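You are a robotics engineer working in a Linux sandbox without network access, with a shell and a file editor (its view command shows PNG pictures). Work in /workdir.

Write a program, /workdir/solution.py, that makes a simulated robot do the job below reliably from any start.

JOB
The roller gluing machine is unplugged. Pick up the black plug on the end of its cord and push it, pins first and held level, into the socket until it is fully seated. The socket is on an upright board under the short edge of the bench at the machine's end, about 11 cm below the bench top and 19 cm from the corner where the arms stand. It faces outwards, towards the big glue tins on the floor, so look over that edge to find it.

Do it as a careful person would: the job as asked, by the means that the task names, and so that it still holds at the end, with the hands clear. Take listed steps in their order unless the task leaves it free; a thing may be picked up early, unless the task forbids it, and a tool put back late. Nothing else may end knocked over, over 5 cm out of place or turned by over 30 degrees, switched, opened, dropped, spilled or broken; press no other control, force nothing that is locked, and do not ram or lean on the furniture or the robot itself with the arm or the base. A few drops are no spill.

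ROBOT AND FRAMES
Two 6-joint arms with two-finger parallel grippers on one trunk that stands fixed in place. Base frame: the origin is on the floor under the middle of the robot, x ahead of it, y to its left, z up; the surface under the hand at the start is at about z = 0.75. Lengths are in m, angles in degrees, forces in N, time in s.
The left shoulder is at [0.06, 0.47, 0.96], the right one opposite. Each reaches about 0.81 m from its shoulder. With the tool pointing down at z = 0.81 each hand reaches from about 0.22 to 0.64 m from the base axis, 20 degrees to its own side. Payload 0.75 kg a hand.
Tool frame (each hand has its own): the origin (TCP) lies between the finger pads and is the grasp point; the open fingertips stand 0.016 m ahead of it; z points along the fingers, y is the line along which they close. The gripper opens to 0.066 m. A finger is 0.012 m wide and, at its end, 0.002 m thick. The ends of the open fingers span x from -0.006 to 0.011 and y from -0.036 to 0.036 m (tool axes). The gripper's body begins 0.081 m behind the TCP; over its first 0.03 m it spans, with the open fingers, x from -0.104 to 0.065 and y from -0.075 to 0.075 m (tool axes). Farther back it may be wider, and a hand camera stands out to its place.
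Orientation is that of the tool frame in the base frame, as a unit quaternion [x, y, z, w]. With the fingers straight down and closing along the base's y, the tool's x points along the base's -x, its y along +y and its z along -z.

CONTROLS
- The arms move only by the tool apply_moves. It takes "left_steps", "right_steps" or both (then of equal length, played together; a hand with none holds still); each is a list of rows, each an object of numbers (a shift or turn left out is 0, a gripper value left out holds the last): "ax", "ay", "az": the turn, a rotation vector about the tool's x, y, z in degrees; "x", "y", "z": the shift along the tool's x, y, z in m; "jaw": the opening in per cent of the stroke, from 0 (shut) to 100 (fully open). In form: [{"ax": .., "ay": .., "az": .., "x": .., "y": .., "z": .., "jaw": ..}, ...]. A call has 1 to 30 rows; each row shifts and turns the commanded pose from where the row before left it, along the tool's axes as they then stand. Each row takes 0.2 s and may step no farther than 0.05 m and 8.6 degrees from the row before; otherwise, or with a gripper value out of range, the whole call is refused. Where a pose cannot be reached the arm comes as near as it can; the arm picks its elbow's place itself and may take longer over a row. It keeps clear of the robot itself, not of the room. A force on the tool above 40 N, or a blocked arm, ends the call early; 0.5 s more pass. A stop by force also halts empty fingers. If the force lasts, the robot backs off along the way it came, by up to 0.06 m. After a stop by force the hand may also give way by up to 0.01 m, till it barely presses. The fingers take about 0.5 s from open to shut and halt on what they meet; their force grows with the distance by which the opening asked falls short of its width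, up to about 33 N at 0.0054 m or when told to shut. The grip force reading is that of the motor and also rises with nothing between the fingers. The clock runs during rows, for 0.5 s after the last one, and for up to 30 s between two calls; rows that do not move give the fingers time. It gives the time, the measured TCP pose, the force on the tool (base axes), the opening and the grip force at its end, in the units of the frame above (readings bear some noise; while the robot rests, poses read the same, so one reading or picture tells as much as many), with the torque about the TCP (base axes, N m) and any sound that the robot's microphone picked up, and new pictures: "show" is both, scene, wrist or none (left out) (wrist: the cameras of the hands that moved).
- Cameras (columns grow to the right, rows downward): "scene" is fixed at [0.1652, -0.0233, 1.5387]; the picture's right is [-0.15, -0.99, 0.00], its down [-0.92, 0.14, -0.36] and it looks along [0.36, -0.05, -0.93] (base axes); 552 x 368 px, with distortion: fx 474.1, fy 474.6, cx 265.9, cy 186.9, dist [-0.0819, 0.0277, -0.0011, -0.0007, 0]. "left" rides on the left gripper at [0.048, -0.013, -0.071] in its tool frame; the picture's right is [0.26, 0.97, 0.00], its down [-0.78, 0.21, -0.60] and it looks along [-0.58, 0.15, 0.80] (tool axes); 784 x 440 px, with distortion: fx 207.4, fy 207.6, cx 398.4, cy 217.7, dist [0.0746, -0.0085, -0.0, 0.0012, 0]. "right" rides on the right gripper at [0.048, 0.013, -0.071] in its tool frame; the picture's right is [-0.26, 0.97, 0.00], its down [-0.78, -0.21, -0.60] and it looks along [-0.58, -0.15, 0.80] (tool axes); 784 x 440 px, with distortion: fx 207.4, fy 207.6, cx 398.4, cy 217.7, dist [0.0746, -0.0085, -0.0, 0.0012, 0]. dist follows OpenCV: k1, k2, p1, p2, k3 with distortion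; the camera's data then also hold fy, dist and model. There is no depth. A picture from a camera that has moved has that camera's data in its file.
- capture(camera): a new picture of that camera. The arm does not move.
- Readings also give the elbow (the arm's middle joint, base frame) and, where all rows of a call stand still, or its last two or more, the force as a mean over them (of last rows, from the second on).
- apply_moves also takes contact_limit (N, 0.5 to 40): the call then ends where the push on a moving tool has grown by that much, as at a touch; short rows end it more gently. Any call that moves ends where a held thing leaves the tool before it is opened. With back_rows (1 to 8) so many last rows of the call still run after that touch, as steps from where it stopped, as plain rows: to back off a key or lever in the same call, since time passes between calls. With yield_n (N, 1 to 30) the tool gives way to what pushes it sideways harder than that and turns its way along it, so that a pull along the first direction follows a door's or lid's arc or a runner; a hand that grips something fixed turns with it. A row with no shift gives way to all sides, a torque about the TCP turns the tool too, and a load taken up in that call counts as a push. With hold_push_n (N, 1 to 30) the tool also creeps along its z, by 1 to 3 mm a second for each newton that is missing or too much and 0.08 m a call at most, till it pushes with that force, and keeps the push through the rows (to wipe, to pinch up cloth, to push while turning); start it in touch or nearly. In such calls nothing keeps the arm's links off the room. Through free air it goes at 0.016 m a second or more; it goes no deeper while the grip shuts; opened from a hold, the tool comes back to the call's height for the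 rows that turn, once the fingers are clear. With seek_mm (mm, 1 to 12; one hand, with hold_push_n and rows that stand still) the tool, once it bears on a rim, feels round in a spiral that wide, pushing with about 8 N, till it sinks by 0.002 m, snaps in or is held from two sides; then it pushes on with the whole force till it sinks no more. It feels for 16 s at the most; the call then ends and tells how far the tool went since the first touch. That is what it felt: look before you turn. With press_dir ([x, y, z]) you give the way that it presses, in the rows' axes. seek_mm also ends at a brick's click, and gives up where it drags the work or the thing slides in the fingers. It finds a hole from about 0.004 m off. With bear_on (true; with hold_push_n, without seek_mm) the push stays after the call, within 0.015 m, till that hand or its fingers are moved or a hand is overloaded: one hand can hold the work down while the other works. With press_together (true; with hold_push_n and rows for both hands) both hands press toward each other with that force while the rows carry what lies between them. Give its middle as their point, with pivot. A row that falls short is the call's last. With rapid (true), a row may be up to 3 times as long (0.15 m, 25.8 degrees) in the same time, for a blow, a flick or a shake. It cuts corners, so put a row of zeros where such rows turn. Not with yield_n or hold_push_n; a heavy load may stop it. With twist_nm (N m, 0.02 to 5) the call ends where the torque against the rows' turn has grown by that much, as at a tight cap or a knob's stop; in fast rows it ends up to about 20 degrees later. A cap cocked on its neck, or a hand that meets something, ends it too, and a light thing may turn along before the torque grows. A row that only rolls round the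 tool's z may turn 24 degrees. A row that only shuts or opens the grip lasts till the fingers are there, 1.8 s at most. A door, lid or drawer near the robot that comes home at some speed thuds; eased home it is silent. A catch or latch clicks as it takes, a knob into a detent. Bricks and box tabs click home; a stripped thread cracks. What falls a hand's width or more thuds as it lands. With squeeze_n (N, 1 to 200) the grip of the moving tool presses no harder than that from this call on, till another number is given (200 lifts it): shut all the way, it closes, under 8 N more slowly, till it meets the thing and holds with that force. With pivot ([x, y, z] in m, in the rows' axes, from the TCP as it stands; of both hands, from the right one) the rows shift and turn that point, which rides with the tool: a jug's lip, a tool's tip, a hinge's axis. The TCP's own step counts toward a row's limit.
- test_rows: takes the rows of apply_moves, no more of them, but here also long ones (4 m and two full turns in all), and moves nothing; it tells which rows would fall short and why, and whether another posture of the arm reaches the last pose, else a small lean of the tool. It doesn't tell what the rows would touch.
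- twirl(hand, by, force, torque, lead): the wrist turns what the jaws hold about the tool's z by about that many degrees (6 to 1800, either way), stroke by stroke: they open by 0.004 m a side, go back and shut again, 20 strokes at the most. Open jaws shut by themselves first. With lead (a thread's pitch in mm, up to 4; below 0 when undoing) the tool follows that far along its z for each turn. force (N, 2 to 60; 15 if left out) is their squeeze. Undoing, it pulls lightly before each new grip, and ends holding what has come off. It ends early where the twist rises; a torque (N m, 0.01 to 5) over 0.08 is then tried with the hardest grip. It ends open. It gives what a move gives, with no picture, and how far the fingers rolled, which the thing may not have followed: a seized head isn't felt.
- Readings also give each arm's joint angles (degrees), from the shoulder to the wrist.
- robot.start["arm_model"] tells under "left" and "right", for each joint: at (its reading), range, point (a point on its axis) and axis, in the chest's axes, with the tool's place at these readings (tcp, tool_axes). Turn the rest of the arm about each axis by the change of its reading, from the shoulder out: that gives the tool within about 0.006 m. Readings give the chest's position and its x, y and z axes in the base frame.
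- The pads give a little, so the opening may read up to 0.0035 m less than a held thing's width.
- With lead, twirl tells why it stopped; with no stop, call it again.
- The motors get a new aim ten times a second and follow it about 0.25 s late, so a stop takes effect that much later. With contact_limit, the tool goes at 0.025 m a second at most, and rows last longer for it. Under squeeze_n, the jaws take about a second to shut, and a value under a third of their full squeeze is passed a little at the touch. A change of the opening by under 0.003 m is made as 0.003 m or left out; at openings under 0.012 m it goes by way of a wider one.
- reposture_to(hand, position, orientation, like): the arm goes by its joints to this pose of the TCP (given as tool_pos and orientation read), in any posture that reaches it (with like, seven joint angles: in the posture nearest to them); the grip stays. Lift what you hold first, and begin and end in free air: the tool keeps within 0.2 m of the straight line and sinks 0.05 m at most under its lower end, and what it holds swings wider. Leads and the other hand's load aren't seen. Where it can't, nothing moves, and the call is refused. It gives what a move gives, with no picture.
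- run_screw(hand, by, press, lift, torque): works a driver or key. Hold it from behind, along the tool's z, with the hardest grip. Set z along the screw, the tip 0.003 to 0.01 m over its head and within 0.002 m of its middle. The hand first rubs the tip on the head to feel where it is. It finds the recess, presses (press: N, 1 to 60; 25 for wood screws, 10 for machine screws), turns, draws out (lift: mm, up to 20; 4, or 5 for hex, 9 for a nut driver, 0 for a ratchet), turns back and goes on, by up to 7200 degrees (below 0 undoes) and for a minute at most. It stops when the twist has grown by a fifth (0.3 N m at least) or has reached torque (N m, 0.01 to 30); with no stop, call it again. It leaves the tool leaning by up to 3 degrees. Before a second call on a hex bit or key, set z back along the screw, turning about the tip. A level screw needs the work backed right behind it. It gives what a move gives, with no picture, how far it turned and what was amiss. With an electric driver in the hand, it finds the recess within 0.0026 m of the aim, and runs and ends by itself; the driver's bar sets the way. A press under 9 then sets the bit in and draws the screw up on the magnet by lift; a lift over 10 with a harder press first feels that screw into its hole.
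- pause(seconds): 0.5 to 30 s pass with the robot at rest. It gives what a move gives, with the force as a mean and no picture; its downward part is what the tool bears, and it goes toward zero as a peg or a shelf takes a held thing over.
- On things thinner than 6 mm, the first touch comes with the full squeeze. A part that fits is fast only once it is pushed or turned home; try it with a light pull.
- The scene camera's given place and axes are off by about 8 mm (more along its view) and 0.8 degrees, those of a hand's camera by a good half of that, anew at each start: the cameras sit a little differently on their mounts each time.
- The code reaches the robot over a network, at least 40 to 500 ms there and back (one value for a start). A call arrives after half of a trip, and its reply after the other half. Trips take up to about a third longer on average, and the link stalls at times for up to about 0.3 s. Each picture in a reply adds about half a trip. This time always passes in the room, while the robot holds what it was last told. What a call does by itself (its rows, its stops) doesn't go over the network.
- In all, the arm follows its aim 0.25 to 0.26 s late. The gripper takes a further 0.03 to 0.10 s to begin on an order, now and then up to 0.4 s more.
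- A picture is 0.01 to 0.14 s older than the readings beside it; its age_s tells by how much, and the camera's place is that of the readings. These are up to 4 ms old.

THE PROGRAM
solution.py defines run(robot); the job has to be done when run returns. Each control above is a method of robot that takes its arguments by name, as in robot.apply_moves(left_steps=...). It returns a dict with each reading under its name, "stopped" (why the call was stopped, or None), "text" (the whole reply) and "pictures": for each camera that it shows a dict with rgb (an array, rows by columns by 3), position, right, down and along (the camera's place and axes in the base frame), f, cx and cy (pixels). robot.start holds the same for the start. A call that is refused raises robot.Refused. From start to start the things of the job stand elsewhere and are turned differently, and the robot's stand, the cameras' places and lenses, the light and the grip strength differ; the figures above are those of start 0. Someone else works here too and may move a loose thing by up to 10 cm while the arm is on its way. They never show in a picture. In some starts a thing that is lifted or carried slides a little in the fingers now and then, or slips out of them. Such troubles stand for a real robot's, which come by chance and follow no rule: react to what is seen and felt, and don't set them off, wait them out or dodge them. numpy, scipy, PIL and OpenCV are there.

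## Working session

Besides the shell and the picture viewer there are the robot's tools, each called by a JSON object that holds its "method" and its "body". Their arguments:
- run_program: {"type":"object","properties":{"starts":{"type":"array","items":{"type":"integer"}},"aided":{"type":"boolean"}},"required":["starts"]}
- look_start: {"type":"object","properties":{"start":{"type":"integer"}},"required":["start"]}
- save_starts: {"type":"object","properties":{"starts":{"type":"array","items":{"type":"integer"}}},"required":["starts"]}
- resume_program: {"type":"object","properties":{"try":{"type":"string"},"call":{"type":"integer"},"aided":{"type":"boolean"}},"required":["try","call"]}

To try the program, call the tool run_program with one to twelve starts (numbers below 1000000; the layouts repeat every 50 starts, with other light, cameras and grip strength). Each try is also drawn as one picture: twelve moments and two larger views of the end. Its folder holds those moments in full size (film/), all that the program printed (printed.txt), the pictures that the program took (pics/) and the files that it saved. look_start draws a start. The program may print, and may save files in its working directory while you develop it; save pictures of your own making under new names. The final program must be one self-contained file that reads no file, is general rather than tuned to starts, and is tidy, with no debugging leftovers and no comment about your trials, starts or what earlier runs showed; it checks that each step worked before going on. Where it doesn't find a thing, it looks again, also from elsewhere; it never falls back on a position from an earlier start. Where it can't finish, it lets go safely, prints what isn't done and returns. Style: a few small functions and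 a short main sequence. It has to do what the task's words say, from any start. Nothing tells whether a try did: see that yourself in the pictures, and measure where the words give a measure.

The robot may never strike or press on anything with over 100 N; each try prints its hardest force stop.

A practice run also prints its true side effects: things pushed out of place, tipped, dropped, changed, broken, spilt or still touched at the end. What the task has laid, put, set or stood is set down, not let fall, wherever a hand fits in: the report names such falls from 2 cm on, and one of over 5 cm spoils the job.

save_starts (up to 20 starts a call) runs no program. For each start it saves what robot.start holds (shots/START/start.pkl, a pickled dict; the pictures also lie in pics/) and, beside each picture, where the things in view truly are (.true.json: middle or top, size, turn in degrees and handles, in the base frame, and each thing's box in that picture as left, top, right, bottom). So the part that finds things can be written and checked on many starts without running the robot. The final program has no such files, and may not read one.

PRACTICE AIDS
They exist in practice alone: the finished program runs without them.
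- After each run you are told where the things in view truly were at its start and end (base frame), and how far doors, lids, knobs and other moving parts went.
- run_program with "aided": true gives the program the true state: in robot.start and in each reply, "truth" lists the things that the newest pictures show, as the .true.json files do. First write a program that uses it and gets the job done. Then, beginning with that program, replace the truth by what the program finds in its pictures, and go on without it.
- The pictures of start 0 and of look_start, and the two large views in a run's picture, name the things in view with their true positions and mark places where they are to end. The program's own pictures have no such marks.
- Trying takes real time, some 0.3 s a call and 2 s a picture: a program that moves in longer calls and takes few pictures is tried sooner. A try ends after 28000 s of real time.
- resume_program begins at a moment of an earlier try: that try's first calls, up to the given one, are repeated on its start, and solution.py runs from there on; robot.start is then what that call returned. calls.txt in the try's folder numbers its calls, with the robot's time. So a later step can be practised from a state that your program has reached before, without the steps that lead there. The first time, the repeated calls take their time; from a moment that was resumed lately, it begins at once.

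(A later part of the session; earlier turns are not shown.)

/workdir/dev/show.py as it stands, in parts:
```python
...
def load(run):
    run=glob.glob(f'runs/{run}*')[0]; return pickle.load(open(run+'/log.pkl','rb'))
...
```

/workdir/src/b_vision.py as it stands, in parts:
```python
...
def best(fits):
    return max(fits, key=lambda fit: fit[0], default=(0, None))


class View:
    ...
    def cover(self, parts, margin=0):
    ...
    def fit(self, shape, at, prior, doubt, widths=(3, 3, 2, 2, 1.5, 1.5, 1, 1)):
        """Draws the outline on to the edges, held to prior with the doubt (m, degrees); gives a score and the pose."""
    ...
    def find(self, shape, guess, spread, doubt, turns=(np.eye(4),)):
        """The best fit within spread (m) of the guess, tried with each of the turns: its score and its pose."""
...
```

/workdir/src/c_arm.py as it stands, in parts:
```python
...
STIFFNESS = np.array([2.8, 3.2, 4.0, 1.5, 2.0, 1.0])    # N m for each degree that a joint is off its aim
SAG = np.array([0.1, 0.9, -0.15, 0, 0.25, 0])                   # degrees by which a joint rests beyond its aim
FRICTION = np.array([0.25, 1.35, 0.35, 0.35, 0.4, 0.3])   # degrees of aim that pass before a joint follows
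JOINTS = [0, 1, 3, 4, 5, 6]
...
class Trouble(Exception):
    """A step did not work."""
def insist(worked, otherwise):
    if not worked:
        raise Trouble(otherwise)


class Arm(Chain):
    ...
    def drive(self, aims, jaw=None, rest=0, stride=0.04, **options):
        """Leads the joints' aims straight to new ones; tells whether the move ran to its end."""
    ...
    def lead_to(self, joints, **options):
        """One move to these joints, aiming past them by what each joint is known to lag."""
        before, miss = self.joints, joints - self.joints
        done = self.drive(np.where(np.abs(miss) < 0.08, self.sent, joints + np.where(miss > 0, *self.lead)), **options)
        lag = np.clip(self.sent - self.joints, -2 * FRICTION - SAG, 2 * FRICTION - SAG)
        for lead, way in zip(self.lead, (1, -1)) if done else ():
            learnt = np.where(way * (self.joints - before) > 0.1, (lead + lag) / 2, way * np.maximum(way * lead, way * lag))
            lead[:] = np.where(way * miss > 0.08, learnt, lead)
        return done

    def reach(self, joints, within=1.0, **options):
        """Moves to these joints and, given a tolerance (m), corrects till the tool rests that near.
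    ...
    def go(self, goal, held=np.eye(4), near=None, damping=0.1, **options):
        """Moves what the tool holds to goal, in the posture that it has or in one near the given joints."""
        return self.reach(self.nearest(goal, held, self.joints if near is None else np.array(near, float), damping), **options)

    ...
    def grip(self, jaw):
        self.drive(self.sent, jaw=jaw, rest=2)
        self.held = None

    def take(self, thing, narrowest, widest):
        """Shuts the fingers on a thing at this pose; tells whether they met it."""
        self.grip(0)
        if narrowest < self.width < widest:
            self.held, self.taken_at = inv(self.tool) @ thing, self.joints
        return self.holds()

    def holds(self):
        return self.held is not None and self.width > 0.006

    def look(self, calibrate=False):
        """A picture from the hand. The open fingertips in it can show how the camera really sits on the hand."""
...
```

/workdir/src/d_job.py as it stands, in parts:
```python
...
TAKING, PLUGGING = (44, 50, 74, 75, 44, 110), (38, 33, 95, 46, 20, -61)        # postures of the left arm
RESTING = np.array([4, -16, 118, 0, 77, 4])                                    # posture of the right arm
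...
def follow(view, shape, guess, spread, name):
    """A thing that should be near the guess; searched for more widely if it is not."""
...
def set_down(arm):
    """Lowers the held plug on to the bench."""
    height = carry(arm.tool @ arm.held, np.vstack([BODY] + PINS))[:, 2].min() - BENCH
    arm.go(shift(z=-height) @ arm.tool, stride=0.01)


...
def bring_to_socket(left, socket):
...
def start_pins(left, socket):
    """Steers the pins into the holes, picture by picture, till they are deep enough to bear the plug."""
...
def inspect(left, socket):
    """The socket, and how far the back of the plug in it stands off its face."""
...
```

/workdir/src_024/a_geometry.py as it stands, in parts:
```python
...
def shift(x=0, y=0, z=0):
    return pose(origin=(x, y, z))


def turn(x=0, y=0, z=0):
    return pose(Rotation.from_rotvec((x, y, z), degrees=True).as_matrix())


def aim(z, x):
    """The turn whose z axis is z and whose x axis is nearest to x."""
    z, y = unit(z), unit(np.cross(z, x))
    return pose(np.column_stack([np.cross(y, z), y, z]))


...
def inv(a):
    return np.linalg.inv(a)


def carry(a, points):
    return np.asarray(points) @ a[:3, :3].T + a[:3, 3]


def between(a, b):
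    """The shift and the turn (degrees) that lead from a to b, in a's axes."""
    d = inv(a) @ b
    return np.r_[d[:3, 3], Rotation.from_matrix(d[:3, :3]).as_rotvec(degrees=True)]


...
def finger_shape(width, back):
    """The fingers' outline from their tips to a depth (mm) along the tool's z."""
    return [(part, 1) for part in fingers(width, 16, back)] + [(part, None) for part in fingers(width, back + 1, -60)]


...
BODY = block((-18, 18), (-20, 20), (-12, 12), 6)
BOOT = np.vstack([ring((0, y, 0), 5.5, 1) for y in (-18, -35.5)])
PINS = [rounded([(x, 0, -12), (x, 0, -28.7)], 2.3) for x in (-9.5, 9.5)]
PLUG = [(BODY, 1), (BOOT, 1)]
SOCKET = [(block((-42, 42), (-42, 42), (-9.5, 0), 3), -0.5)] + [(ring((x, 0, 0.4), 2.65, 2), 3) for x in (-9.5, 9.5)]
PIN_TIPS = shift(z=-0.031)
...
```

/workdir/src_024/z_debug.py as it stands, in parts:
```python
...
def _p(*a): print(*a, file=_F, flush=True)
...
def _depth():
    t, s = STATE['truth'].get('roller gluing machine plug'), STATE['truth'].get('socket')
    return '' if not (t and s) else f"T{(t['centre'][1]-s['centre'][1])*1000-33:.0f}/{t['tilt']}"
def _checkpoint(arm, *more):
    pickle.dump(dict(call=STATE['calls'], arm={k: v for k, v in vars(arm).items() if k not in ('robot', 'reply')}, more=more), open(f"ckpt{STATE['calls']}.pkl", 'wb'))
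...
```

```bash
cd /workdir && cat src/d_job.py; cat src/z_debug.py; cat build.sh
```

```text
# ---------------------------------------------------------------- finding the socket and the plug

FACING = turn(x=-90)           # the socket faces +y; a plug turned like this has its cord up
HAND_OVER = turn(z=195)        # the plug upright, its cord towards the left hand
TAKING, PLUGGING = (44, 50, 74, 75, 44, 110), (38, 33, 95, 46, 20, -61)        # postures of the left arm
RESTING = np.array([4, -16, 118, 0, 77, 4])                                    # posture of the right arm
RAISING = np.array([0, -12, 0, 0, 0, 0])
SURVEY = turn(z=45) @ turn(y=160) @ shift(0.03, 0, -0.13)                      # the right tool, looking at the origin


def find_socket(left):
    """Looks back under the bench's edge, from further places if need be."""
    guesses = [shift(x, y, BENCH - 0.11) @ FACING for x in np.arange(0.33, 0.64, 0.025) for y in np.arange(-0.12, 0.12, 0.015)]
    for place in ((0.46, 0.13, 0.75), (0.40, 0.14, 0.72), (0.52, 0.14, 0.72), (0.46, 0.19, 0.78)):
        left.go(shift(*place) @ turn(x=-15) @ HAND_OVER @ boot_grip(50, 30), near=TAKING, jaw=100)
        view = left.look(calibrate=True)
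        score, socket = best(view.find(SOCKET, at, 0.015, (5, 5, 5)) for at in view.search(SOCKET, guesses, 16, keep=3))
        if score > 0.6:
            return socket
    raise Trouble("the socket was not found")


def plug_on_bench(view, spread):
    """The plug in a view of the bench, standing on its pins or tipped either way; or None."""
    turns = [turn(z=yaw) @ turn(x=tilt) for yaw in range(0, 360, 20) for tilt in (-45, 0, 28)]
    score, plug = best(view.find(PLUG, shift(*spot), spread, (15, 4, 10), turns) for spot in dark_spots(view)[:3])
    return plug if score > 0.6 else None


def find_plug(robot, left, right, meeting):
    """The plug as the right hand sees it, and the scene camera's view, shifted to agree with that."""
    scene = View(robot.capture(camera="scene")["pictures"]["scene"])
    scene.hidden = scene.cover([carry(arm.tool, HAND) for arm in (left, right)])
    seen = plug_on_bench(scene, 0.008)
    spots = [shift(x, y, -0.045) @ meeting for x, y in ((0, 0), (-0.08, -0.08), (0.06, 0.03))]
    for spot in spots if seen is None else [seen] + spots:
        right.go(shift(*spot[:3, 3]) @ SURVEY, near=(45, 40, 70, 0, 60, 0), damping=0.01, jaw=100)
        plug = plug_on_bench(right.look(calibrate=True), 0.025)
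        if plug is not None:
            if spot is seen and np.linalg.norm((plug - seen)[:2, 3]) < 0.05:
                scene.place = shift(*(plug - seen)[:3, 3]) @ scene.place
            return scene, plug
    raise Trouble("the plug was not found")


def follow(view, shape, guess, spread, name):
    """A thing that should be near the guess; searched for more widely if it is not."""
    found = view.find(shape, guess, spread, (5, 5, 5))
    if found[0] < 0.65:
        turns = [turn(*by) for by in itertools.product((-14, 0, 14), repeat=3) if np.count_nonzero(by) < 3]
        score, at = view.find(shape, guess, spread + 0.008, (8, 8, 8), turns)
        found = best([found, (score - 0.05, at)])
    if found[0] < 0.5:
        raise Trouble(f"the {name} is not where it should be")
    return found[1]


# ---------------------------------------------------------------- picking the plug up and handing it over

def body_grip(lean, side, flip):
    """The right tool in the plug's frame: across the body from behind, leaning away from the cord."""
    return shift(0, 0.004, -0.006) @ turn(x=-lean) @ turn(y=side) @ aim((0, 0, -1), (0, flip, 0)) @ shift(-0.003, 0, -0.016)


def boot_grip(rise, swing):
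    """The left tool in the plug's frame: across the cord's boot, slanting towards the body."""
    along = (turn(y=-swing) @ turn(x=rise))[:3, :3] @ (0, 0, -1)
    return shift(0, -0.0235, 0) @ aim(along, (0, 1, 0)) @ shift(-0.008, 0, -0.016)


def choose_boot_grip(left, socket):
    """The farther the socket, the more the hand has to point along the arm."""
    for grip in (boot_grip(50, 30), boot_grip(46, 35), boot_grip(42, 40)):
        if left.nearest(socket @ shift(z=0.02), inv(grip), np.array(PLUGGING, float), 0.01)[1] < left.high[1] - 3:
            break
    return grip


def strain(joints):
    """How hard a posture is on the arm: 0 when it is well within its reach."""
    return max(0, 18 - joints[2]) + 3 * max(0, joints[1] - 67) + max(0, 15 - joints[4]) + max(0, abs(joints[5]) - 165)


def crowding(view, clutter, tool):
    """How low the hand's corners hang over the bench and over the things on it."""
    corners = carry(tool, HAND_CORNERS)
    u, v = np.int32(np.clip(view.pixels(corners), 0, view.size - 1)).T
    height = (corners[:, 2] - BENCH) / MM
    return 0.25 * clutter[v, u] @ np.maximum(150 - height, 0) + 2 * max(0, 60 - height.min())


def choose_body_grip(right, plug, meeting, scene):
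    """The grip, the postures for taking and giving the plug, and whether the left hand can take it then.
    The cord unwinds on the way. A grip that leans towards the cord leaves the left hand no room,
    and only serves to bring a tipped plug round to where a better grip reaches it."""
    clutter = clutter_round(scene, plug[:3, 3])
    unwind = heading(meeting) % 360 - ((heading(plug) + 30) % 360 - 30)
    turned = pose((turn(z=unwind - 20) @ plug)[:3, :3], meeting[:3, 3])
    leans = [(0, -1, 25), (10, -1, 10), (10, 1, 30)] + list(itertools.product((20, 30, 45), (1, -1), [0]))
    if abs(unwind) > 50 or np.linalg.norm((plug - meeting)[:2, 3]) > 0.06:
        leans += itertools.product((-45, -30), (1, -1), [100])
    choices = []
    for (lean, flip, tightness), side in itertools.product(leans, (0, -8, 8, -16, 16)):
        grip = body_grip(lean, side, flip)
        gives = right.postures((meeting if lean >= 0 else turned) @ body_grip(lean, 0, flip))
        for take, give in itertools.product(right.postures(plug @ grip), gives):
            winds = abs((give - take) @ (1, 0, 0, 0, 0, -1) - unwind) > 180
            cost = tightness + 3 * (strain(take) + strain(give)) + crowding(scene, clutter, plug @ grip)
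            choices.append((cost + abs(side) + 0.2 * abs(lean - 25) + 30 * winds, grip, take, give, lean >= 0))
    if not choices:
        raise Trouble("the plug is out of reach")
    return min(choices, key=lambda choice: choice[0])[1:]


def pick_up(right, scene, plug, meeting):
    """Takes the plug by its body and holds it up for the left hand."""
    grip, take, give, leaves_room = choose_body_grip(right, plug, meeting, scene)
    _p('grip', between(np.eye(4), grip)[:3] * 1000, grip[:3, 2], take, give, leaves_room)
    right.reach(take + RAISING)
    for height, spread in ((0.05, 0.02), (0.02, 0.006)):
        insist(right.go(shift(z=height) @ plug @ grip, near=take, stride=0.02), "the right hand met something")
        plug = follow(right.look(calibrate=True), PLUG, plug, spread, "plug")
    insist(right.go(plug @ grip, within=0.002, stride=0.015), "the right hand met something")
    insist(right.take(plug, 0.031, 0.040), "the plug was not gripped")
    insist(right.go(shift(z=0.03) @ right.tool, stride=0.015), "the plug was not lifted")
    insist(right.reach(give, stride=0.02) and right.width > 0.031, "the plug left the right hand")
    right.held = inv(right.tool) @ follow(right.look(), PLUG, right.tool @ right.held, 0.008, "plug")
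    insist(leaves_room, "the plug had to be turned round first")


def hand_over(right, left, grip):
    """The left hand takes the plug by the boot, and the right hand goes to rest."""
    plug = right.tool @ right.held
    shape = PLUG + [(carry(inv(right.held), part), weight) for part, weight in finger_shape(right.width + 0.001, -28)]
    left.go(plug @ grip @ shift(z=-0.08), near=TAKING, damping=0.01, jaw=100)
    turns = [turn(z=yaw) @ turn(x=tilt) for yaw in (-6, 0, 6) for tilt in (-6, 0, 6)]
    plug = left.look(calibrate=True).find(shape, plug, 0.05, (6, 6, 6), turns)[1]
    for back, spread, jaw in ((0.045, 0.012, 100), (0.02, 0.006, 45)):
        insist(left.go(plug @ grip @ shift(z=-back), stride=0.015, jaw=jaw), "the left hand met something")
        plug = follow(left.look(), shape, plug, spread, "plug")
    for _ in range(4):
        insist(left.go(plug @ grip, within=0.001, stride=0.01), "the left hand met something")
        plug = follow(left.look(), shape, plug, 0.004, "plug")
        _p('   boot', between(plug @ grip, left.tool) * (1e3, 1e3, 1e3, 1, 1, 1))
        if np.linalg.norm(between(plug @ grip, left.tool)[:3]) < 0.0025:
            break
    insist(left.take(plug, 0.008, 0.012), "the boot was not gripped")
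    right.grip(100)
    right.go(right.tool @ shift(z=-0.06))
    right.reach(RESTING)
    left.held = inv(left.tool) @ follow(left.look(), PLUG, left.tool @ left.held, 0.006, "plug")
    _p('   held', between(inv(grip), left.held) * (1e3, 1e3, 1e3, 1, 1, 1))
    insist(np.linalg.norm(between(inv(grip), left.held)[3:]) < 15, "the plug sits askew in the left hand")


def set_down(arm):
    """Lowers the held plug on to the bench."""
    height = carry(arm.tool @ arm.held, np.vstack([BODY] + PINS))[:, 2].min() - BENCH
    arm.go(shift(z=-height) @ arm.tool, stride=0.01)


def clear_hands(left, right):
    """Puts a held plug back on the bench, and takes both hands away, open."""
    if left.holds() and left.tool[2, 3] < BENCH:
        left.go(shift(y=0.05) @ left.tool, damping=0.5, stride=0.01)
        left.go(shift(z=0.16) @ left.tool, stride=0.02)
    if left.holds():
        left.reach(left.taken_at, stride=0.02)
    for arm, jaw in ((left, 45), (right, 100)):
        if arm.holds():
            set_down(arm)
        arm.grip(jaw)
        arm.go(arm.tool @ shift(z=-0.05), damping=0.5, stride=0.015)
    right.reach(right.joints + RAISING)
    right.reach(RESTING)


# ---------------------------------------------------------------- plugging in

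def sight(left, socket, spread=0.004):
    """Sees the held plug and the socket in one picture; gives the socket and the pin tips' shift and turn from it."""
    insist(left.holds(), "the plug left the left hand")
    view = left.look()
    plug = follow(view, PLUG, left.tool @ left.held, 0.004, "plug")
    left.held = inv(left.tool) @ plug
    view.hidden |= view.cover([carry(plug, part) for part in [BODY, BOOT] + PINS], 3)
    socket = follow(view, SOCKET, socket, spread, "socket")
    _p('   tips', between(socket, plug @ PIN_TIPS) * (1e3, 1e3, 1e3, 1, 1, 1), _depth())
    return socket, between(socket, plug @ PIN_TIPS)


def bring_to_socket(left, socket):
    insist(left.go(shift(0, 0.07, 0.16) @ socket, left.held, PLUGGING, damping=0.01, stride=0.02), "the plug was not carried")
    left.held = inv(left.tool) @ follow(left.look(), PLUG, left.tool @ left.held, 0.006, "plug")
    for rise, gap, spread in ((0.04, 0.06, 0.03), (0.015, 0.03, 0.01), (0.005, 0.014, 0.01)):
        insist(left.go(socket @ shift(0, -rise, gap), left.held @ PIN_TIPS, stride=0.015), "the plug was not carried")
        socket = sight(left, socket, spread)[0]
    return socket


def start_pins(left, socket):
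    """Steers the pins into the holes, picture by picture, till they are deep enough to bear the plug."""
    socket, miss = sight(left, socket)
    _checkpoint(left, socket)
    pushes = 0
    for _ in range(45):
        off, gap, tilt = np.hypot(*miss[:2]), miss[2], np.hypot(*miss[3:5])
        pushes = pushes + 1 if gap < -0.002 else 0
        if tilt < 5 and gap < (-0.008 if pushes < 8 else -0.006):
            return socket
        if gap < -0.002:
            step = 0.004 if tilt < 4 else 0.001
        elif gap > 0.002 or (off < 0.002 and tilt < 4):
            step = max(0.002, 0.4 * gap)
        else:
            step = -0.001 if tilt < 4 else -0.008
        left.go(socket @ shift(z=gap - step), left.held @ PIN_TIPS, damping=0.1 if gap - step > 0.004 else 0.5, stride=0.01)
        socket, miss = sight(left, socket)
    raise Trouble("the pins did not go into the holes")


def inspect(left, socket):
    """The socket, and how far the back of the plug in it stands off its face."""
    view = left.look()
    fingers_alone = view.hidden
    view.hidden = view.hidden | view.cover([carry(socket, block((-20, 20), (-45, 22), (0, 42), 5))])
    socket = follow(view, SOCKET, socket, 0.01, "socket")
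    view.hidden = fingers_alone
    guesses = [socket @ shift(z=z) for z in np.arange(0.012, 0.03, 0.003)]
    score, plug = best(view.fit(PLUG, at, at, (0.0005, 0.001, 0.003, 2, 2, 2), (2, 1.5, 1, 1)) for at in guesses)
    _p('   tips', round(score, 2), between(socket, plug @ PIN_TIPS) * (1e3, 1e3, 1e3, 1, 1, 1), _depth())
    insist(score > 0.4, "the plug did not stay in the socket")
    return socket, between(socket, plug)[2] + 0.012


def push(left, socket, tip, back):
    """Pushes on the middle of the plug's back with shut fingertips, ever harder; tells whether the plug clicked."""
    left.grip(0)
    left.go(socket @ shift(z=back + 0.003), tip, within=0.002, stride=0.01, damping=0.2)
    start, clicked = between(socket, left.tool @ tip), False
    _p('   finger', start * (1e3, 1e3, 1e3, 1, 1, 1))
    for force in (6, 12, 17, 22, 27, 32, 38):
        done = left.press(socket @ shift(z=between(socket, left.tool @ tip)[2]), tip, -force * socket[:3, 2])
        now, clicked = between(socket, left.tool @ tip), "snap" in str(left.reply.get("heard"))
        _p('   finger', force, now * (1e3, 1e3, 1e3, 1, 1, 1))
        if clicked or not done or np.hypot(*(now - start)[:2]) > 0.008:
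            break
    left.relax()
    left.go(shift(-0.005, 0.025, 0.01) @ left.tool, stride=0.01, damping=0.5)
    left.grip(100)
    return clicked


def press_home(left, socket, grip):
    """Lets go of the boot, which lies too far from the pins' line for a firm push, and pushes the plug's back."""
    left.relax()
    left.grip(45)
    left.go(shift(-0.015, 0.04, 0.015) @ left.tool, stride=0.01, damping=0.5)
    tip = inv(aim(grip[:3, 2], (0, 0, 1)) @ shift(0.002, 0, -0.016))
    _checkpoint(left, socket, grip)
    left.go(socket @ shift(0, -0.01, 0.065), tip, damping=0.2, jaw=100)
    socket, back = inspect(left, socket)
    for _ in range(5):
        left.go(socket @ shift(z=back + 0.01), tip, stride=0.01, damping=0.2)
        socket, back = inspect(left, socket)
        clicked = push(left, socket, tip, back)
        socket, back = inspect(left, socket)
        if clicked and back < 0.026:
            return
    raise Trouble("the plug is in the socket but did not click home")


def fetch_and_start(robot, left, right, socket, grip):
    """Gets the pins into the socket; after a mishap it clears the hands and begins again."""
    meeting = shift(socket[0, 3] - 0.06, socket[1, 3] - 0.10, BENCH + 0.07) @ HAND_OVER
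    for tries_left in range(5, -1, -1):
        try:
            pick_up(right, *find_plug(robot, left, right, meeting), meeting)
            hand_over(right, left, grip)
            return start_pins(left, bring_to_socket(left, socket))
        except Trouble as trouble:
            _p('TROUBLE', trouble)
            if not tries_left:
                raise
            print(f"Once more: {trouble}.")
            clear_hands(left, right)
            socket = find_socket(left)


def run(robot):
    left, right = Arm(robot, "left"), Arm(robot, "right")
    try:
        right.reach(RESTING)
        socket = find_socket(left)
        grip = choose_boot_grip(left, socket)
        socket = fetch_and_start(robot, left, right, socket, grip)
        press_home(left, socket, grip)
        left.go(shift(-0.03, 0.06, 0.08) @ left.tool, damping=0.5)
        print("The plug is seated in the socket.")
    except (Trouble, robot.Refused) as trouble:
        print(f"The plug is not seated: {trouble}.")
        clear_hands(left, right)


# ======== DEBUG (not part of the final program)
import pickle, sys, time, traceback
np.set_printoptions(precision=1, suppress=True, linewidth=220)
_F = open('debug.txt', 'w')
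def _p(*a): print(*a, file=_F, flush=True)
LOG = []; STATE = dict(calls=0, truth={}, n=0, t=0)
def _ypr(T): return np.round(Rotation.from_matrix(T[:3,:3]).as_euler('ZXY',degrees=True),1)
def _tr():
    t = STATE['truth'].get('roller gluing machine plug')
    return '' if t is None else f"T{np.round(np.array(t['centre'])*1000)} y{t['yaw']} t{t['tilt']}"
def _depth():
    t, s = STATE['truth'].get('roller gluing machine plug'), STATE['truth'].get('socket')
    return '' if not (t and s) else f"T{(t['centre'][1]-s['centre'][1])*1000-33:.0f}/{t['tilt']}"
def _checkpoint(arm, *more):
    pickle.dump(dict(call=STATE['calls'], arm={k: v for k, v in vars(arm).items() if k not in ('robot', 'reply')}, more=more), open(f"ckpt{STATE['calls']}.pkl", 'wb'))
class _Spy:
    def __init__(s, robot):
        s._r = robot; s.start = robot.start; s.Refused = robot.Refused; s._see(robot.start)
    def _see(s, r):
        STATE['t'] = r.get('time_s') or STATE['t']
        for t in r.get('truth') or []: STATE['truth'][t['name']] = t
    def __getattr__(s, name):
        def f(**k):
            r = getattr(s._r, name)(**k); STATE['calls'] += 1; s._see(r); STATE['reply'] = r
            if r['stopped'] or 'out of reach' in r['text'] or r.get('heard'):
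                _p('  !!', STATE['calls'], _who(), r['stopped'], r.get('heard'), [l[:150] for l in r['text'].split('\n') if 'reach' in l])
            return r
        return f
def _who():
    return '>'.join(f.name for f in traceback.extract_stack() if f.filename == traceback.extract_stack()[-1].filename and f.name not in ('run','_run','f','_who','_find','_drive','_look','<listcomp>','<genexpr>'))
_find0, _drive0, _look0, _run = View.find, Arm.drive, Arm.look, run
def _find(self, shape, guess, *a, **k):
    t0 = time.process_time(); score, at = _find0(self, shape, guess, *a, **k)
    name = 'socket' if shape[0][0] is SOCKET[0][0] else 'plug' if shape[0][0] is BODY else 'tips'
    d = between(guess, at) * ([1000] * 3 + [1] * 3)
    _p(f"c{STATE['calls']} t{STATE['t']:.0f} #{len(LOG)} {_who()} {name} {score:.2f} at {at[:3,3]*1000} {_ypr(at)} d {d} ({time.process_time()-t0:.1f}s)", _tr() if name == 'plug' else '')
    LOG.append(dict(name=name, who=_who(), picture=self._pic, place=self.place.copy(), hidden=np.packbits(self.hidden > 0), shape=shape, guess=guess, args=(a, k), at=at, score=score, call=STATE['calls'], truth=dict(STATE['truth']), reply={k: v for k, v in STATE['reply'].items() if k != 'pictures'}))
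    return score, at
_init0 = View.__init__
def _init(self, picture, *a): _init0(self, picture, *a); self._pic = picture
def _drive(self, aims, **k):
    ok = _drive0(self, aims, **k); r = self.reply
    if k.get("show") is None: _p(f"  c{STATE['calls']} {_who()} {self.side} p{self.tool[:3,3]*1000} q{self.joints} lag{self.sent-self.joints} w{self.width*1000:.1f} F{np.array(r.get(self.side+'_mean force') or r[self.side+'_force'])}", k or '')
    return ok
View.find, Arm.drive, View.__init__ = _find, _drive, _init
def run(robot):
    try: _run(_Spy(robot))
    except Exception: _p(traceback.format_exc()); print(traceback.format_exc()[-300:])
    pickle.dump(LOG, open('log.pkl', 'wb'))
#!/bin/sh
cd /workdir; cat src/a_geometry.py src/b_vision.py src/c_arm.py src/d_job.py > solution.py
[ "$1" = final ] || cat $1 src/z_debug.py >> solution.py
python -c "import ast;ast.parse(open('solution.py').read())"
```

```bash
cd /workdir && cp -r src src_025 && python - <<'EOF'
import re
p='src/c_arm.py'; s=open(p).read()
s=s.replace('''SAG = np.array([0.1, 0.9, -0.15, 0, 0.25, 0])                   # degrees by which a joint rests beyond its aim
FRICTION = np.array([0.25, 1.35, 0.35, 0.35, 0.4, 0.3])   # degrees of aim that pass before a joint follows''',
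'''SAG = np.array([0.1, 0.9, -0.15, 0, 0.25, 0])           # degrees by which a joint rests beyond its aim
FRICTION = np.array([0.25, 1.35, 0.35, 0, 0.4, 0])      # degrees of aim that pass before a bending joint follows''')
s=s.replace('''        done = self.drive(np.where(np.abs(miss) < 0.08, self.sent, joints + np.where(miss > 0, *self.lead)), **options)
''','''        there = np.abs(miss) < np.minimum(FRICTION, 0.08)
        done = self.drive(np.where(there, self.sent, joints + np.where(miss > 0, *self.lead)), **options)
''')
open(p,'w').write(s)

p='src/d_job.py'; s=open(p).read()
old=s[s.index('def hand_over('):s.index('def set_down(')]
new='''def plug_on_offer(view, right, together, spread):
    """Finds the plug together with the right fingers, which show well, and then by itself; gives both poses."""
    wedges = [(carry(inv(right.held), part), weight) for part, weight in finger_shape(right.width + 0.001, -28)]
    turns = [turn(z=yaw) @ turn(x=tilt) for yaw in (-6, 0, 6) for tilt in (-6, 0, 6)]
    if spread > 0.02:
        together = view.find(PLUG + wedges, together, spread, (6, 6, 6), turns)[1]
    else:
        together = follow(view, PLUG + wedges, together, spread, "plug")
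    return together, view.find(PLUG + [(part, None) for part, _ in wedges], together, 0.004, (5, 5, 5), turns)[1]


def hand_over(right, left, grip):
    """The left hand takes the plug by the boot, and the right hand goes to rest."""
    together = right.tool @ right.held
    left.go(together @ grip @ shift(z=-0.08), near=TAKING, damping=0.01, jaw=100)
    together, plug = plug_on_offer(left.look(calibrate=True), right, together, 0.05)
    for back, spread, jaw in ((0.045, 0.012, 100), (0.02, 0.006, 45)):
        insist(left.go(plug @ grip @ shift(z=-back), stride=0.015, jaw=jaw), "the left hand met something")
        together, plug = plug_on_offer(left.look(), right, together, spread)
    for _ in range(4):
        insist(left.go(plug @ grip, within=0.001, stride=0.01), "the left hand met something")
        together, plug = plug_on_offer(left.look(), right, together, 0.004)
        _p('   boot', between(plug @ grip, left.tool) * (1e3, 1e3, 1e3, 1, 1, 1))
        if np.linalg.norm(between(plug @ grip, left.tool)[:3]) < 0.0025:
            break
    insist(left.take(plug, 0.008, 0.012), "the boot was not gripped")
    right.grip(100)
    right.go(right.tool @ shift(z=-0.06))
    right.reach(RESTING)
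    left.held = inv(left.tool) @ follow(left.look(), PLUG, left.tool @ left.held, 0.006, "plug")
    _p('   held', between(inv(grip), left.held) * (1e3, 1e3, 1e3, 1, 1, 1))
    insist(np.linalg.norm(between(inv(grip), left.held)[3:]) < 15, "the plug sits askew in the left hand")


'''
s=s.replace(old,new)
old=s[s.index('def sight('):s.index('def bring_to_socket(')]
new='''def plug_in_fingers(view, left):
    """The plug held by its boot. Between flat pads it swings two ways but hardly slides, unless the picture says so."""
    guess, pads = left.tool @ left.held, shift(y=-0.027) @ aim((0, 1, 0), left.held[1, :3])
    shape = [(carry(inv(pads), part), weight) for part, weight in PLUG]
    score, at = view.fit(shape, guess @ pads, guess @ pads, (0.0002, 0.0005, 0.0005, 2, 0.5, 3), (2, 2, 1.5, 1.5, 1, 1))
    _p('   pads', round(score, 2), between(guess @ pads, at) * (1e3, 1e3, 1e3, 1, 1, 1))
    score, plug = best([(score, at @ inv(pads)), (lambda s, p: (s - 0.07, p))(*view.find(PLUG, guess, 0.004, (5, 5, 5)))])
    return plug if score > 0.55 else follow(view, PLUG, guess, 0.004, "plug")


def sight(left, socket, spread=0.004):
    """Sees the held plug and the socket in one picture; gives the socket and the pin tips' shift and turn from it."""
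    insist(left.holds(), "the plug left the left hand")
    view = left.look()
    plug = plug_in_fingers(view, left)
    left.held = inv(left.tool) @ plug
    view.hidden |= view.cover([carry(plug, part) for part in [BODY, BOOT] + PINS], 3)
    socket = follow(view, SOCKET, socket, spread, "socket")
    _p('   tips', between(socket, plug @ PIN_TIPS) * (1e3, 1e3, 1e3, 1, 1, 1), _depth())
    return socket, between(socket, plug @ PIN_TIPS)


'''
s=s.replace(old,new)
old=s[s.index('def start_pins('):s.index('def inspect(')]
new='''def start_pins(left, socket):
    """Steers the pins into the holes, picture by picture, till they are deep enough to bear the plug."""
    deepest, idle = 1, 0
    _checkpoint(left, socket)
    for _ in range(60):
        socket, miss = sight(left, socket)
        off, gap, tilt = np.hypot(*miss[:2]), miss[2], np.linalg.norm(miss[3:])
        deepest, idle = (gap, 0) if gap < deepest - 0.0005 else (deepest, idle + 1)
        if tilt < 5 and gap < (-0.007 if idle < 3 else -0.005):
            return socket
        if idle > 4:
            gap, deepest = 0.007, 1
        elif gap < 0.003 and off < 0.002 and tilt < 4:
            gap -= 0.004
        else:
            gap = gap - 0.0005 if gap < -0.002 else max(0.6 * gap - 0.001, 0.001)
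        left.go(socket @ shift(z=gap), left.held @ PIN_TIPS, damping=0.1 if gap > 0.004 else 0.5, stride=0.01)
    raise Trouble("the pins did not go into the holes")


'''
s=s.replace(old,new)
open(p,'w').write(s)
EOF
./build.sh; cat dev/grips.py; python - <<'EOF'
import json,glob
for s in range(30):
    f=sorted(glob.glob(f'/workdir/shots/{s}/pics/*scene.true.json'))
    T={t['name']:t for t in (lambda d: d if isinstance(d,list) else d.get('things',d))(json.load(open(f[0])))}
    p=T.get('roller gluing machine plug'); 
    m=[t for n,t in T.items() if 'machine' in n and 'plug' not in n]
    print(s, p and (p['centre'],p['yaw'],p['tilt']), [(t['name'],t.get('centre') or t.get('top'),t.get('yaw')) for t in m][:1])
EOF
```

```text
exec(open('dev/hand.py').read().split("if __name__")[0]); exec(open('src/d_job.py').read())
np.set_printoptions(precision=0); import time
Rh=hand('right',0.033)
def mallet(tool,k):
    P=carry(tool,Rh[0]); dr=np.linalg.norm(P[:,:2]-k-(0.123,-0.236),axis=1)-0.039; dz=P[:,2]-0.87
    return round(1000*np.where((dr>0)&(dz>0),np.hypot(dr,dz),np.maximum(dr,dz)).min())
def path(right,a,b,k): return min(mallet(right.forward(q)[0],k) for q in np.linspace(a,b,12))
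for s in [int(a) for a in sys.argv[1:]] or range(30):
    T={}
    for f in glob.glob(f'shots/{s}/pics/*.true.json'):
        d=json.load(open(f)); d=d if isinstance(d,list) else d.get('things',d)
        for t in d: T[t['name']]=t
    st=pickle.load(open(f'shots/{s}/start.pkl','rb')); right=Chain(st,'right'); p=T['roller gluing machine plug']
    k=np.array(T['wooden mallet']['centre'][:2])-(0.264,-0.314) if 'wooden mallet' in T else np.array([.48,.048])
    tilt=-45 if p['tilt']>40 else p['tilt']; plug=shift(*p['centre'])@turn(z=p['yaw'])@turn(x=tilt)@shift(z=0.0095)
    meeting=shift(k[0]-0.06,k[1]-0.10,0.82)@HAND_OVER; scene=View(st['pictures']['scene'])
    for rep in range(2):
        grip,take,give,room=choose_body_grip(right,plug,meeting,scene)
        q=right.nearest(shift(*plug[:3,3])@SURVEY,np.eye(4),np.array((45, 40, 70, 0, 60, 0.)),0.01)
        print(s,round(p['yaw']),tilt,'survey',q,np.round(grip[:3,2]*10),take,give,room,'mallet',path(right,RESTING,q,k),path(right,q,take+RAISING,k),path(right,take+RAISING,take,k),path(right,take,give,k),'raised z',round(1000*right.forward(take+RAISING)[0][2,3]))
        if room: break
        plug=right.forward(give)[0]@inv(grip); plug[2,3]=0.775
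0 ([0.467, -0.085, 0.77], -4.0, 21) []
1 ([0.493, -0.085, 0.771], -123.0, 4) []
2 ([0.475, -0.037, 0.771], 89.0, 0) []
3 ([0.443, -0.06, 0.766], -55.0, 45) [('roller gluing machine cord', [0.576, 0.002, 0.661], None)]
4 ([0.511, -0.056, 0.771], -125.0, 1) []
5 ([0.492, -0.132, 0.771], 168.0, 0) []
6 ([0.482, -0.089, 0.771], 101.0, 0) []
7 ([0.447, -0.17, 0.771], 151.0, 5) []
8 ([0.396, -0.041, 0.766], -54.0, 45) [('roller gluing machine cord', [0.558, 0.003, 0.661], None)]
9 ([0.523, -0.135, 0.771], -85.0, 6) []
10 ([0.326, -0.178, 0.769], 14.0, 27) []
11 ([0.457, -0.192, 0.77], 68.0, 25) []
12 ([0.452, -0.167, 0.771], 116.0, 14) []
13 ([0.396, -0.082, 0.771], -163.0, 1) []
14 ([0.483, -0.047, 0.771], 91.0, 0) []
15 ([0.377, -0.032, 0.769], 8.0, 27) []
16 ([0.519, -0.174, 0.771], 170.0, 3) []
17 ([0.393, -0.076, 0.771], -167.0, 5) []
18 ([0.445, 0.02, 0.771], 49.0, 1) []
19 ([0.42, -0.109, 0.771], -99.0, 4) [('roller gluing machine cord', [0.569, -0.004, 0.665], None)]
20 ([0.31, -0.077, 0.769], -84.0, 30) [('roller gluing machine cord', [0.501, -0.002, 0.67], None)]
21 ([0.469, -0.149, 0.771], 87.0, 4) []
22 ([0.427, -0.121, 0.769], 57.0, 27) [('roller gluing machine cord', [0.646, -0.003, 0.664], None)]
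23 ([0.505, -0.136, 0.769], 46.0, 28) [('roller gluing machine cord', [0.692, -0.011, 0.668], None)]
24 ([0.39, -0.097, 0.771], 95.0, 2) []
25 ([0.415, -0.074, 0.771], 102.0, 0) []
26 ([0.494, -0.135, 0.771], -157.0, 7) []
27 ([0.378, -0.165, 0.77], 64.0, 27) [('roller gluing machine cord', [0.621, -0.05, 0.664], None)]
28 ([0.326, -0.056, 0.769], 26.0, 29) [('roller gluing machine cord', [0.567, 0.039, 0.678], None)]
29 ([0.557, -0.243, 0.771], 115.0, 9) []
```

{"method": "run_program", "body": {"starts": [2,7,6,11,14,15], "aided": true}}

```text
start 2: the program ran to its end; ended at 110 s after 72 calls; force stops 0; side effects: none; picture: runs/026_start2/film.png
truly, at the start (base frame, m): roller gluing machine plug middle [0.475, -0.037, 0.771], turned 89.0 degrees; socket middle [0.43, 0.048, 0.64], turned -180.0 degrees; wooden mallet middle [0.694, -0.266, 0.804], turned 151.0 degrees; tangle of rubber bands middle [0.615, -0.07, 0.769], turned 105.0 degrees; tangle of rubber bands middle [0.637, -0.154, 0.769], turned 105.0 degrees; white work tray middle [0.565, -0.335, 0.765], turned 90.0 degrees; tangle of rubber bands middle [0.659, -0.235, 0.769], turned 105.0 degrees; rubber band tin middle [0.666, -0.145, 0.769], turned 105.0 degrees; tangle of rubber bands middle [0.673, -0.055, 0.769], turned 105.0 degrees; tangle of rubber bands middle [0.695, -0.137, 0.769], turned 105.0 degrees; tangle of rubber bands middle [0.717, -0.219, 0.769], turned 105.0 degrees; glue pot lid middle [0.72, -0.359, 0.834], turned 90.0 degrees; yellow glue pot middle [0.72, -0.359, 0.793], turned 90.0 degrees; leather strip middle [0.768, -0.152, 0.751], turned 110.0 degrees; yellow pull ring middle [0.671, -0.409, 0.752], turned 98.0 degrees
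truly, at the end (base frame, m): roller gluing machine plug middle [0.43, 0.062, 0.64], turned -1.0 degrees; socket middle [0.43, 0.048, 0.64], turned -180.0 degrees; tangle of rubber bands middle [0.615, -0.07, 0.769], turned 105.0 degrees; batch card middle [0.552, -0.52, 0.759], turned 99.0 degrees; glued block of batch cards middle [0.548, -0.525, 0.755], turned 92.0 degrees; roller gluing machine cord middle [0.659, 0.04, 0.579]; tangle of rubber bands middle [0.673, -0.055, 0.769], turned 105.0 degrees; white work tray middle [0.565, -0.335, 0.765], turned 90.0 degrees; rubber stamp middle [0.545, -0.65, 0.79], turned 90.0 degrees; wooden mallet middle [0.694, -0.266, 0.804], turned 151.0 degrees; tangle of rubber bands middle [0.637, -0.154, 0.769], turned 105.0 degrees; rubber band tin middle [0.666, -0.145, 0.769], turned 105.0 degrees; yellow pull ring middle [0.671, -0.409, 0.752], turned 98.0 degrees; tangle of rubber bands middle [0.695, -0.137, 0.769], turned 105.0 degrees; glue pot lid middle [0.72, -0.359, 0.834], turned 90.0 degrees; tally sheet middle [0.687, -0.507, 0.764], its own corners [[0.772, -0.577, 0.763], [0.781, -0.45, 0.764], [0.602, -0.437, 0.764], [0.593, -0.565, 0.763]], 100% lying open
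The plug is seated in the socket.

start 7: the program ran to its end; ended at 109 s after 73 calls; force stops 0; side effects: none; picture: runs/026_start7/film.png
truly, at the start (base frame, m): roller gluing machine plug middle [0.447, -0.17, 0.771], turned 151.0 degrees; socket middle [0.43, -0.002, 0.64], turned -180.0 degrees; wooden mallet middle [0.694, -0.316, 0.804], turned 151.0 degrees; white work tray middle [0.565, -0.385, 0.765], turned 90.0 degrees; glue pot lid middle [0.72, -0.409, 0.834], turned 90.0 degrees; tangle of rubber bands middle [0.659, -0.285, 0.769], turned 105.0 degrees; batch card middle [0.552, -0.57, 0.759], turned 99.0 degrees; glued block of batch cards middle [0.548, -0.575, 0.755], turned 92.0 degrees; yellow pull ring middle [0.671, -0.459, 0.752], turned 98.0 degrees; yellow glue pot middle [0.72, -0.409, 0.793], turned 90.0 degrees; tangle of rubber bands middle [0.637, -0.204, 0.769], turned 105.0 degrees; tangle of rubber bands middle [0.717, -0.269, 0.769], turned 105.0 degrees; rubber band tin middle [0.666, -0.195, 0.769], turned 105.0 degrees; tally sheet middle [0.687, -0.557, 0.764], its own corners [[0.772, -0.627, 0.763], [0.781, -0.5, 0.764], [0.602, -0.487, 0.764], [0.593, -0.615, 0.763]], 100% lying open; tangle of rubber bands middle [0.695, -0.187, 0.769], turned 105.0 degrees; tangle of rubber bands middle [0.615, -0.12, 0.769], turned 105.0 degrees
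truly, at the end (base frame, m): roller gluing machine plug middle [0.43, 0.012, 0.64], turned -1.0 degrees; socket middle [0.43, -0.002, 0.64], turned -180.0 degrees; tangle of rubber bands middle [0.615, -0.12, 0.769], turned 105.0 degrees; roller gluing machine cord middle [0.653, 0.0, 0.576]; white work tray middle [0.565, -0.385, 0.765], turned 90.0 degrees; batch card middle [0.552, -0.57, 0.759], turned 99.0 degrees; glued block of batch cards middle [0.548, -0.575, 0.755], turned 92.0 degrees; tangle of rubber bands middle [0.673, -0.105, 0.769], turned 105.0 degrees; wooden mallet middle [0.694, -0.316, 0.804], turned 151.0 degrees; rubber stamp middle [0.545, -0.7, 0.79], turned 90.0 degrees; tangle of rubber bands middle [0.637, -0.204, 0.769], turned 105.0 degrees; rubber band tin middle [0.666, -0.195, 0.769], turned 105.0 degrees; yellow pull ring middle [0.671, -0.459, 0.752], turned 98.0 degrees; glue pot lid middle [0.72, -0.409, 0.834], turned 90.0 degrees; tangle of rubber bands middle [0.695, -0.187, 0.769], turned 105.0 degrees; tangle of rubber bands middle [0.659, -0.285, 0.769], turned 105.0 degrees
The plug is seated in the socket.

start 6: the program ran to its end; ended at 170 s after 85 calls; force stops 0; side effects: none; picture: runs/026_start6/film.png
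truly, at the start (base frame, m): roller gluing machine plug middle [0.482, -0.089, 0.771], turned 101.0 degrees; socket middle [0.48, -0.002, 0.64], turned -180.0 degrees; wooden mallet middle [0.744, -0.316, 0.804], turned 151.0 degrees; tangle of rubber bands middle [0.665, -0.12, 0.769], turned 105.0 degrees; tangle of rubber bands middle [0.687, -0.204, 0.769], turned 105.0 degrees; white work tray middle [0.615, -0.385, 0.765], turned 90.0 degrees; tangle of rubber bands middle [0.709, -0.285, 0.769], turned 105.0 degrees; rubber band tin middle [0.716, -0.195, 0.769], turned 105.0 degrees; tangle of rubber bands middle [0.723, -0.105, 0.769], turned 105.0 degrees; tangle of rubber bands middle [0.745, -0.187, 0.769], turned 105.0 degrees
truly, at the end (base frame, m): roller gluing machine plug middle [0.482, -0.089, 0.771], turned 101.0 degrees; socket middle [0.48, -0.002, 0.64], turned -180.0 degrees; roller gluing machine cord middle [0.694, 0.002, 0.623]; white work tray middle [0.615, -0.385, 0.765], turned 90.0 degrees; batch card middle [0.602, -0.57, 0.759], turned 99.0 degrees; glued block of batch cards middle [0.598, -0.575, 0.755], turned 92.0 degrees; tangle of rubber bands middle [0.665, -0.12, 0.769], turned 105.0 degrees; wooden mallet middle [0.744, -0.316, 0.804], turned 151.0 degrees; rubber stamp middle [0.595, -0.7, 0.79], turned 90.0 degrees; red tin cap middle [0.344, 0.377, 0.359], turned 93.0 degrees
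truly, parts that move: roller head turns from 0 (shut) to 9 (open) degrees: -0 at the start, -0 to -0 on the way, -0 at the end; power knob turns from 0 (shut) to 90 (open) degrees: 0 at the start, 0 to 0 on the way, 0 at the end
Once more: the plug is not where it should be.
Once more: the plug is not where it should be.
Once more: the plug is not where it should be.
Once more: the plug is not where it should be.
Once more: the plug is not where it should be.
The plug is not seated: the plug is not where it should be.

start 11: the program ran to its end; ended at 106 s after 69 calls; force stops 0; side effects: none; picture: runs/026_start11/film.png
truly, at the start (base frame, m): roller gluing machine plug middle [0.457, -0.192, 0.77], turned 68.0 degrees; socket middle [0.43, -0.052, 0.64], turned -180.0 degrees; wooden mallet middle [0.694, -0.366, 0.804], turned 151.0 degrees; white work tray middle [0.565, -0.435, 0.765], turned 90.0 degrees; tangle of rubber bands middle [0.659, -0.335, 0.769], turned 105.0 degrees; tangle of rubber bands middle [0.637, -0.254, 0.769], turned 105.0 degrees; tangle of rubber bands middle [0.615, -0.17, 0.769], turned 105.0 degrees; glue pot lid middle [0.72, -0.459, 0.834], turned 90.0 degrees; rubber band tin middle [0.666, -0.245, 0.769], turned 105.0 degrees; batch card middle [0.552, -0.62, 0.759], turned 99.0 degrees; glued block of batch cards middle [0.548, -0.625, 0.755], turned 92.0 degrees; tangle of rubber bands middle [0.695, -0.237, 0.769], turned 105.0 degrees; tangle of rubber bands middle [0.717, -0.319, 0.769], turned 105.0 degrees; yellow pull ring middle [0.671, -0.509, 0.752], turned 98.0 degrees; yellow glue pot middle [0.72, -0.459, 0.793], turned 90.0 degrees; tangle of rubber bands middle [0.673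, -0.155, 0.769], turned 105.0 degrees
truly, at the end (base frame, m): roller gluing machine plug middle [0.43, -0.037, 0.64], turned 0.0 degrees; socket middle [0.43, -0.052, 0.64], turned -180.0 degrees; roller gluing machine cord middle [0.66, -0.037, 0.587]; tangle of rubber bands middle [0.615, -0.17, 0.769], turned 105.0 degrees; white work tray middle [0.565, -0.435, 0.765], turned 90.0 degrees; wooden mallet middle [0.694, -0.366, 0.804], turned 151.0 degrees; tangle of rubber bands middle [0.673, -0.155, 0.769], turned 105.0 degrees; batch card middle [0.552, -0.62, 0.759], turned 99.0 degrees; glued block of batch cards middle [0.548, -0.625, 0.755], turned 92.0 degrees; tangle of rubber bands middle [0.637, -0.254, 0.769], turned 105.0 degrees; tangle of rubber bands middle [0.659, -0.335, 0.769], turned 105.0 degrees; rubber band tin middle [0.666, -0.245, 0.769], turned 105.0 degrees; glue pot lid middle [0.72, -0.459, 0.834], turned 90.0 degrees; yellow pull ring middle [0.671, -0.509, 0.752], turned 98.0 degrees; tangle of rubber bands middle [0.695, -0.237, 0.769], turned 105.0 degrees; rubber stamp middle [0.545, -0.75, 0.79], turned 90.0 degrees
The plug is seated in the socket.

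start 14: the program ran to its end; ended at 135 s after 70 calls; force stops 0; side effects: none; picture: runs/026_start14/film.png
truly, at the start (base frame, m): roller gluing machine plug middle [0.483, -0.047, 0.771], turned 91.0 degrees; socket middle [0.48, -0.002, 0.64], turned -180.0 degrees; wooden mallet middle [0.745, -0.316, 0.804], turned 151.0 degrees; white work tray middle [0.615, -0.385, 0.765], turned 90.0 degrees; tangle of rubber bands middle [0.665, -0.12, 0.769], turned 105.0 degrees; tangle of rubber bands middle [0.687, -0.203, 0.769], turned 105.0 degrees; tangle of rubber bands middle [0.709, -0.284, 0.769], turned 105.0 degrees; rubber band tin middle [0.716, -0.194, 0.769], turned 105.0 degrees; tangle of rubber bands middle [0.723, -0.105, 0.769], turned 105.0 degrees; tangle of rubber bands middle [0.745, -0.187, 0.769], turned 105.0 degrees
truly, at the end (base frame, m): roller gluing machine plug middle [0.48, 0.012, 0.64], turned 0.0 degrees; socket middle [0.48, -0.002, 0.64], turned -180.0 degrees; tangle of rubber bands middle [0.665, -0.12, 0.769], turned 105.0 degrees; roller gluing machine cord middle [0.706, -0.018, 0.577]; tangle of rubber bands middle [0.723, -0.105, 0.769], turned 105.0 degrees; white work tray middle [0.615, -0.385, 0.765], turned 90.0 degrees; batch card middle [0.602, -0.57, 0.759], turned 99.0 degrees; glued block of batch cards middle [0.598, -0.575, 0.755], turned 92.0 degrees; tangle of rubber bands middle [0.687, -0.203, 0.769], turned 105.0 degrees; wooden mallet middle [0.745, -0.316, 0.804], turned 151.0 degrees; rubber band tin middle [0.716, -0.194, 0.769], turned 105.0 degrees; rubber stamp middle [0.595, -0.7, 0.79], turned 90.0 degrees; tangle of rubber bands middle [0.745, -0.187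, 0.769], turned 105.0 degrees
The plug is seated in the socket.

start 15: the program ran to its end; ended at 119 s after 70 calls; force stops 0; side effects: none; picture: runs/026_start15/film.png
truly, at the start (base frame, m): roller gluing machine plug middle [0.377, -0.032, 0.769], turned 8.0 degrees; socket middle [0.48, -0.002, 0.64], turned -180.0 degrees; wooden mallet middle [0.744, -0.316, 0.804], turned 151.0 degrees
truly, at the end (base frame, m): roller gluing machine plug middle [0.48, 0.012, 0.64], turned 0.0 degrees; socket middle [0.48, -0.002, 0.64], turned -180.0 degrees; tangle of rubber bands middle [0.665, -0.12, 0.769], turned 105.0 degrees; roller gluing machine cord middle [0.694, -0.023, 0.569]; tangle of rubber bands middle [0.723, -0.105, 0.769], turned 105.0 degrees; white work tray middle [0.615, -0.385, 0.765], turned 90.0 degrees; batch card middle [0.602, -0.57, 0.759], turned 99.0 degrees; glued block of batch cards middle [0.598, -0.575, 0.755], turned 92.0 degrees; wooden mallet middle [0.744, -0.316, 0.804], turned 151.0 degrees; tangle of rubber bands middle [0.687, -0.204, 0.769], turned 105.0 degrees; rubber band tin middle [0.716, -0.195, 0.769], turned 105.0 degrees; rubber stamp middle [0.595, -0.7, 0.79], turned 90.0 degrees; tangle of rubber bands middle [0.745, -0.187, 0.769], turned 105.0 degrees
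The plug is seated in the socket.
```

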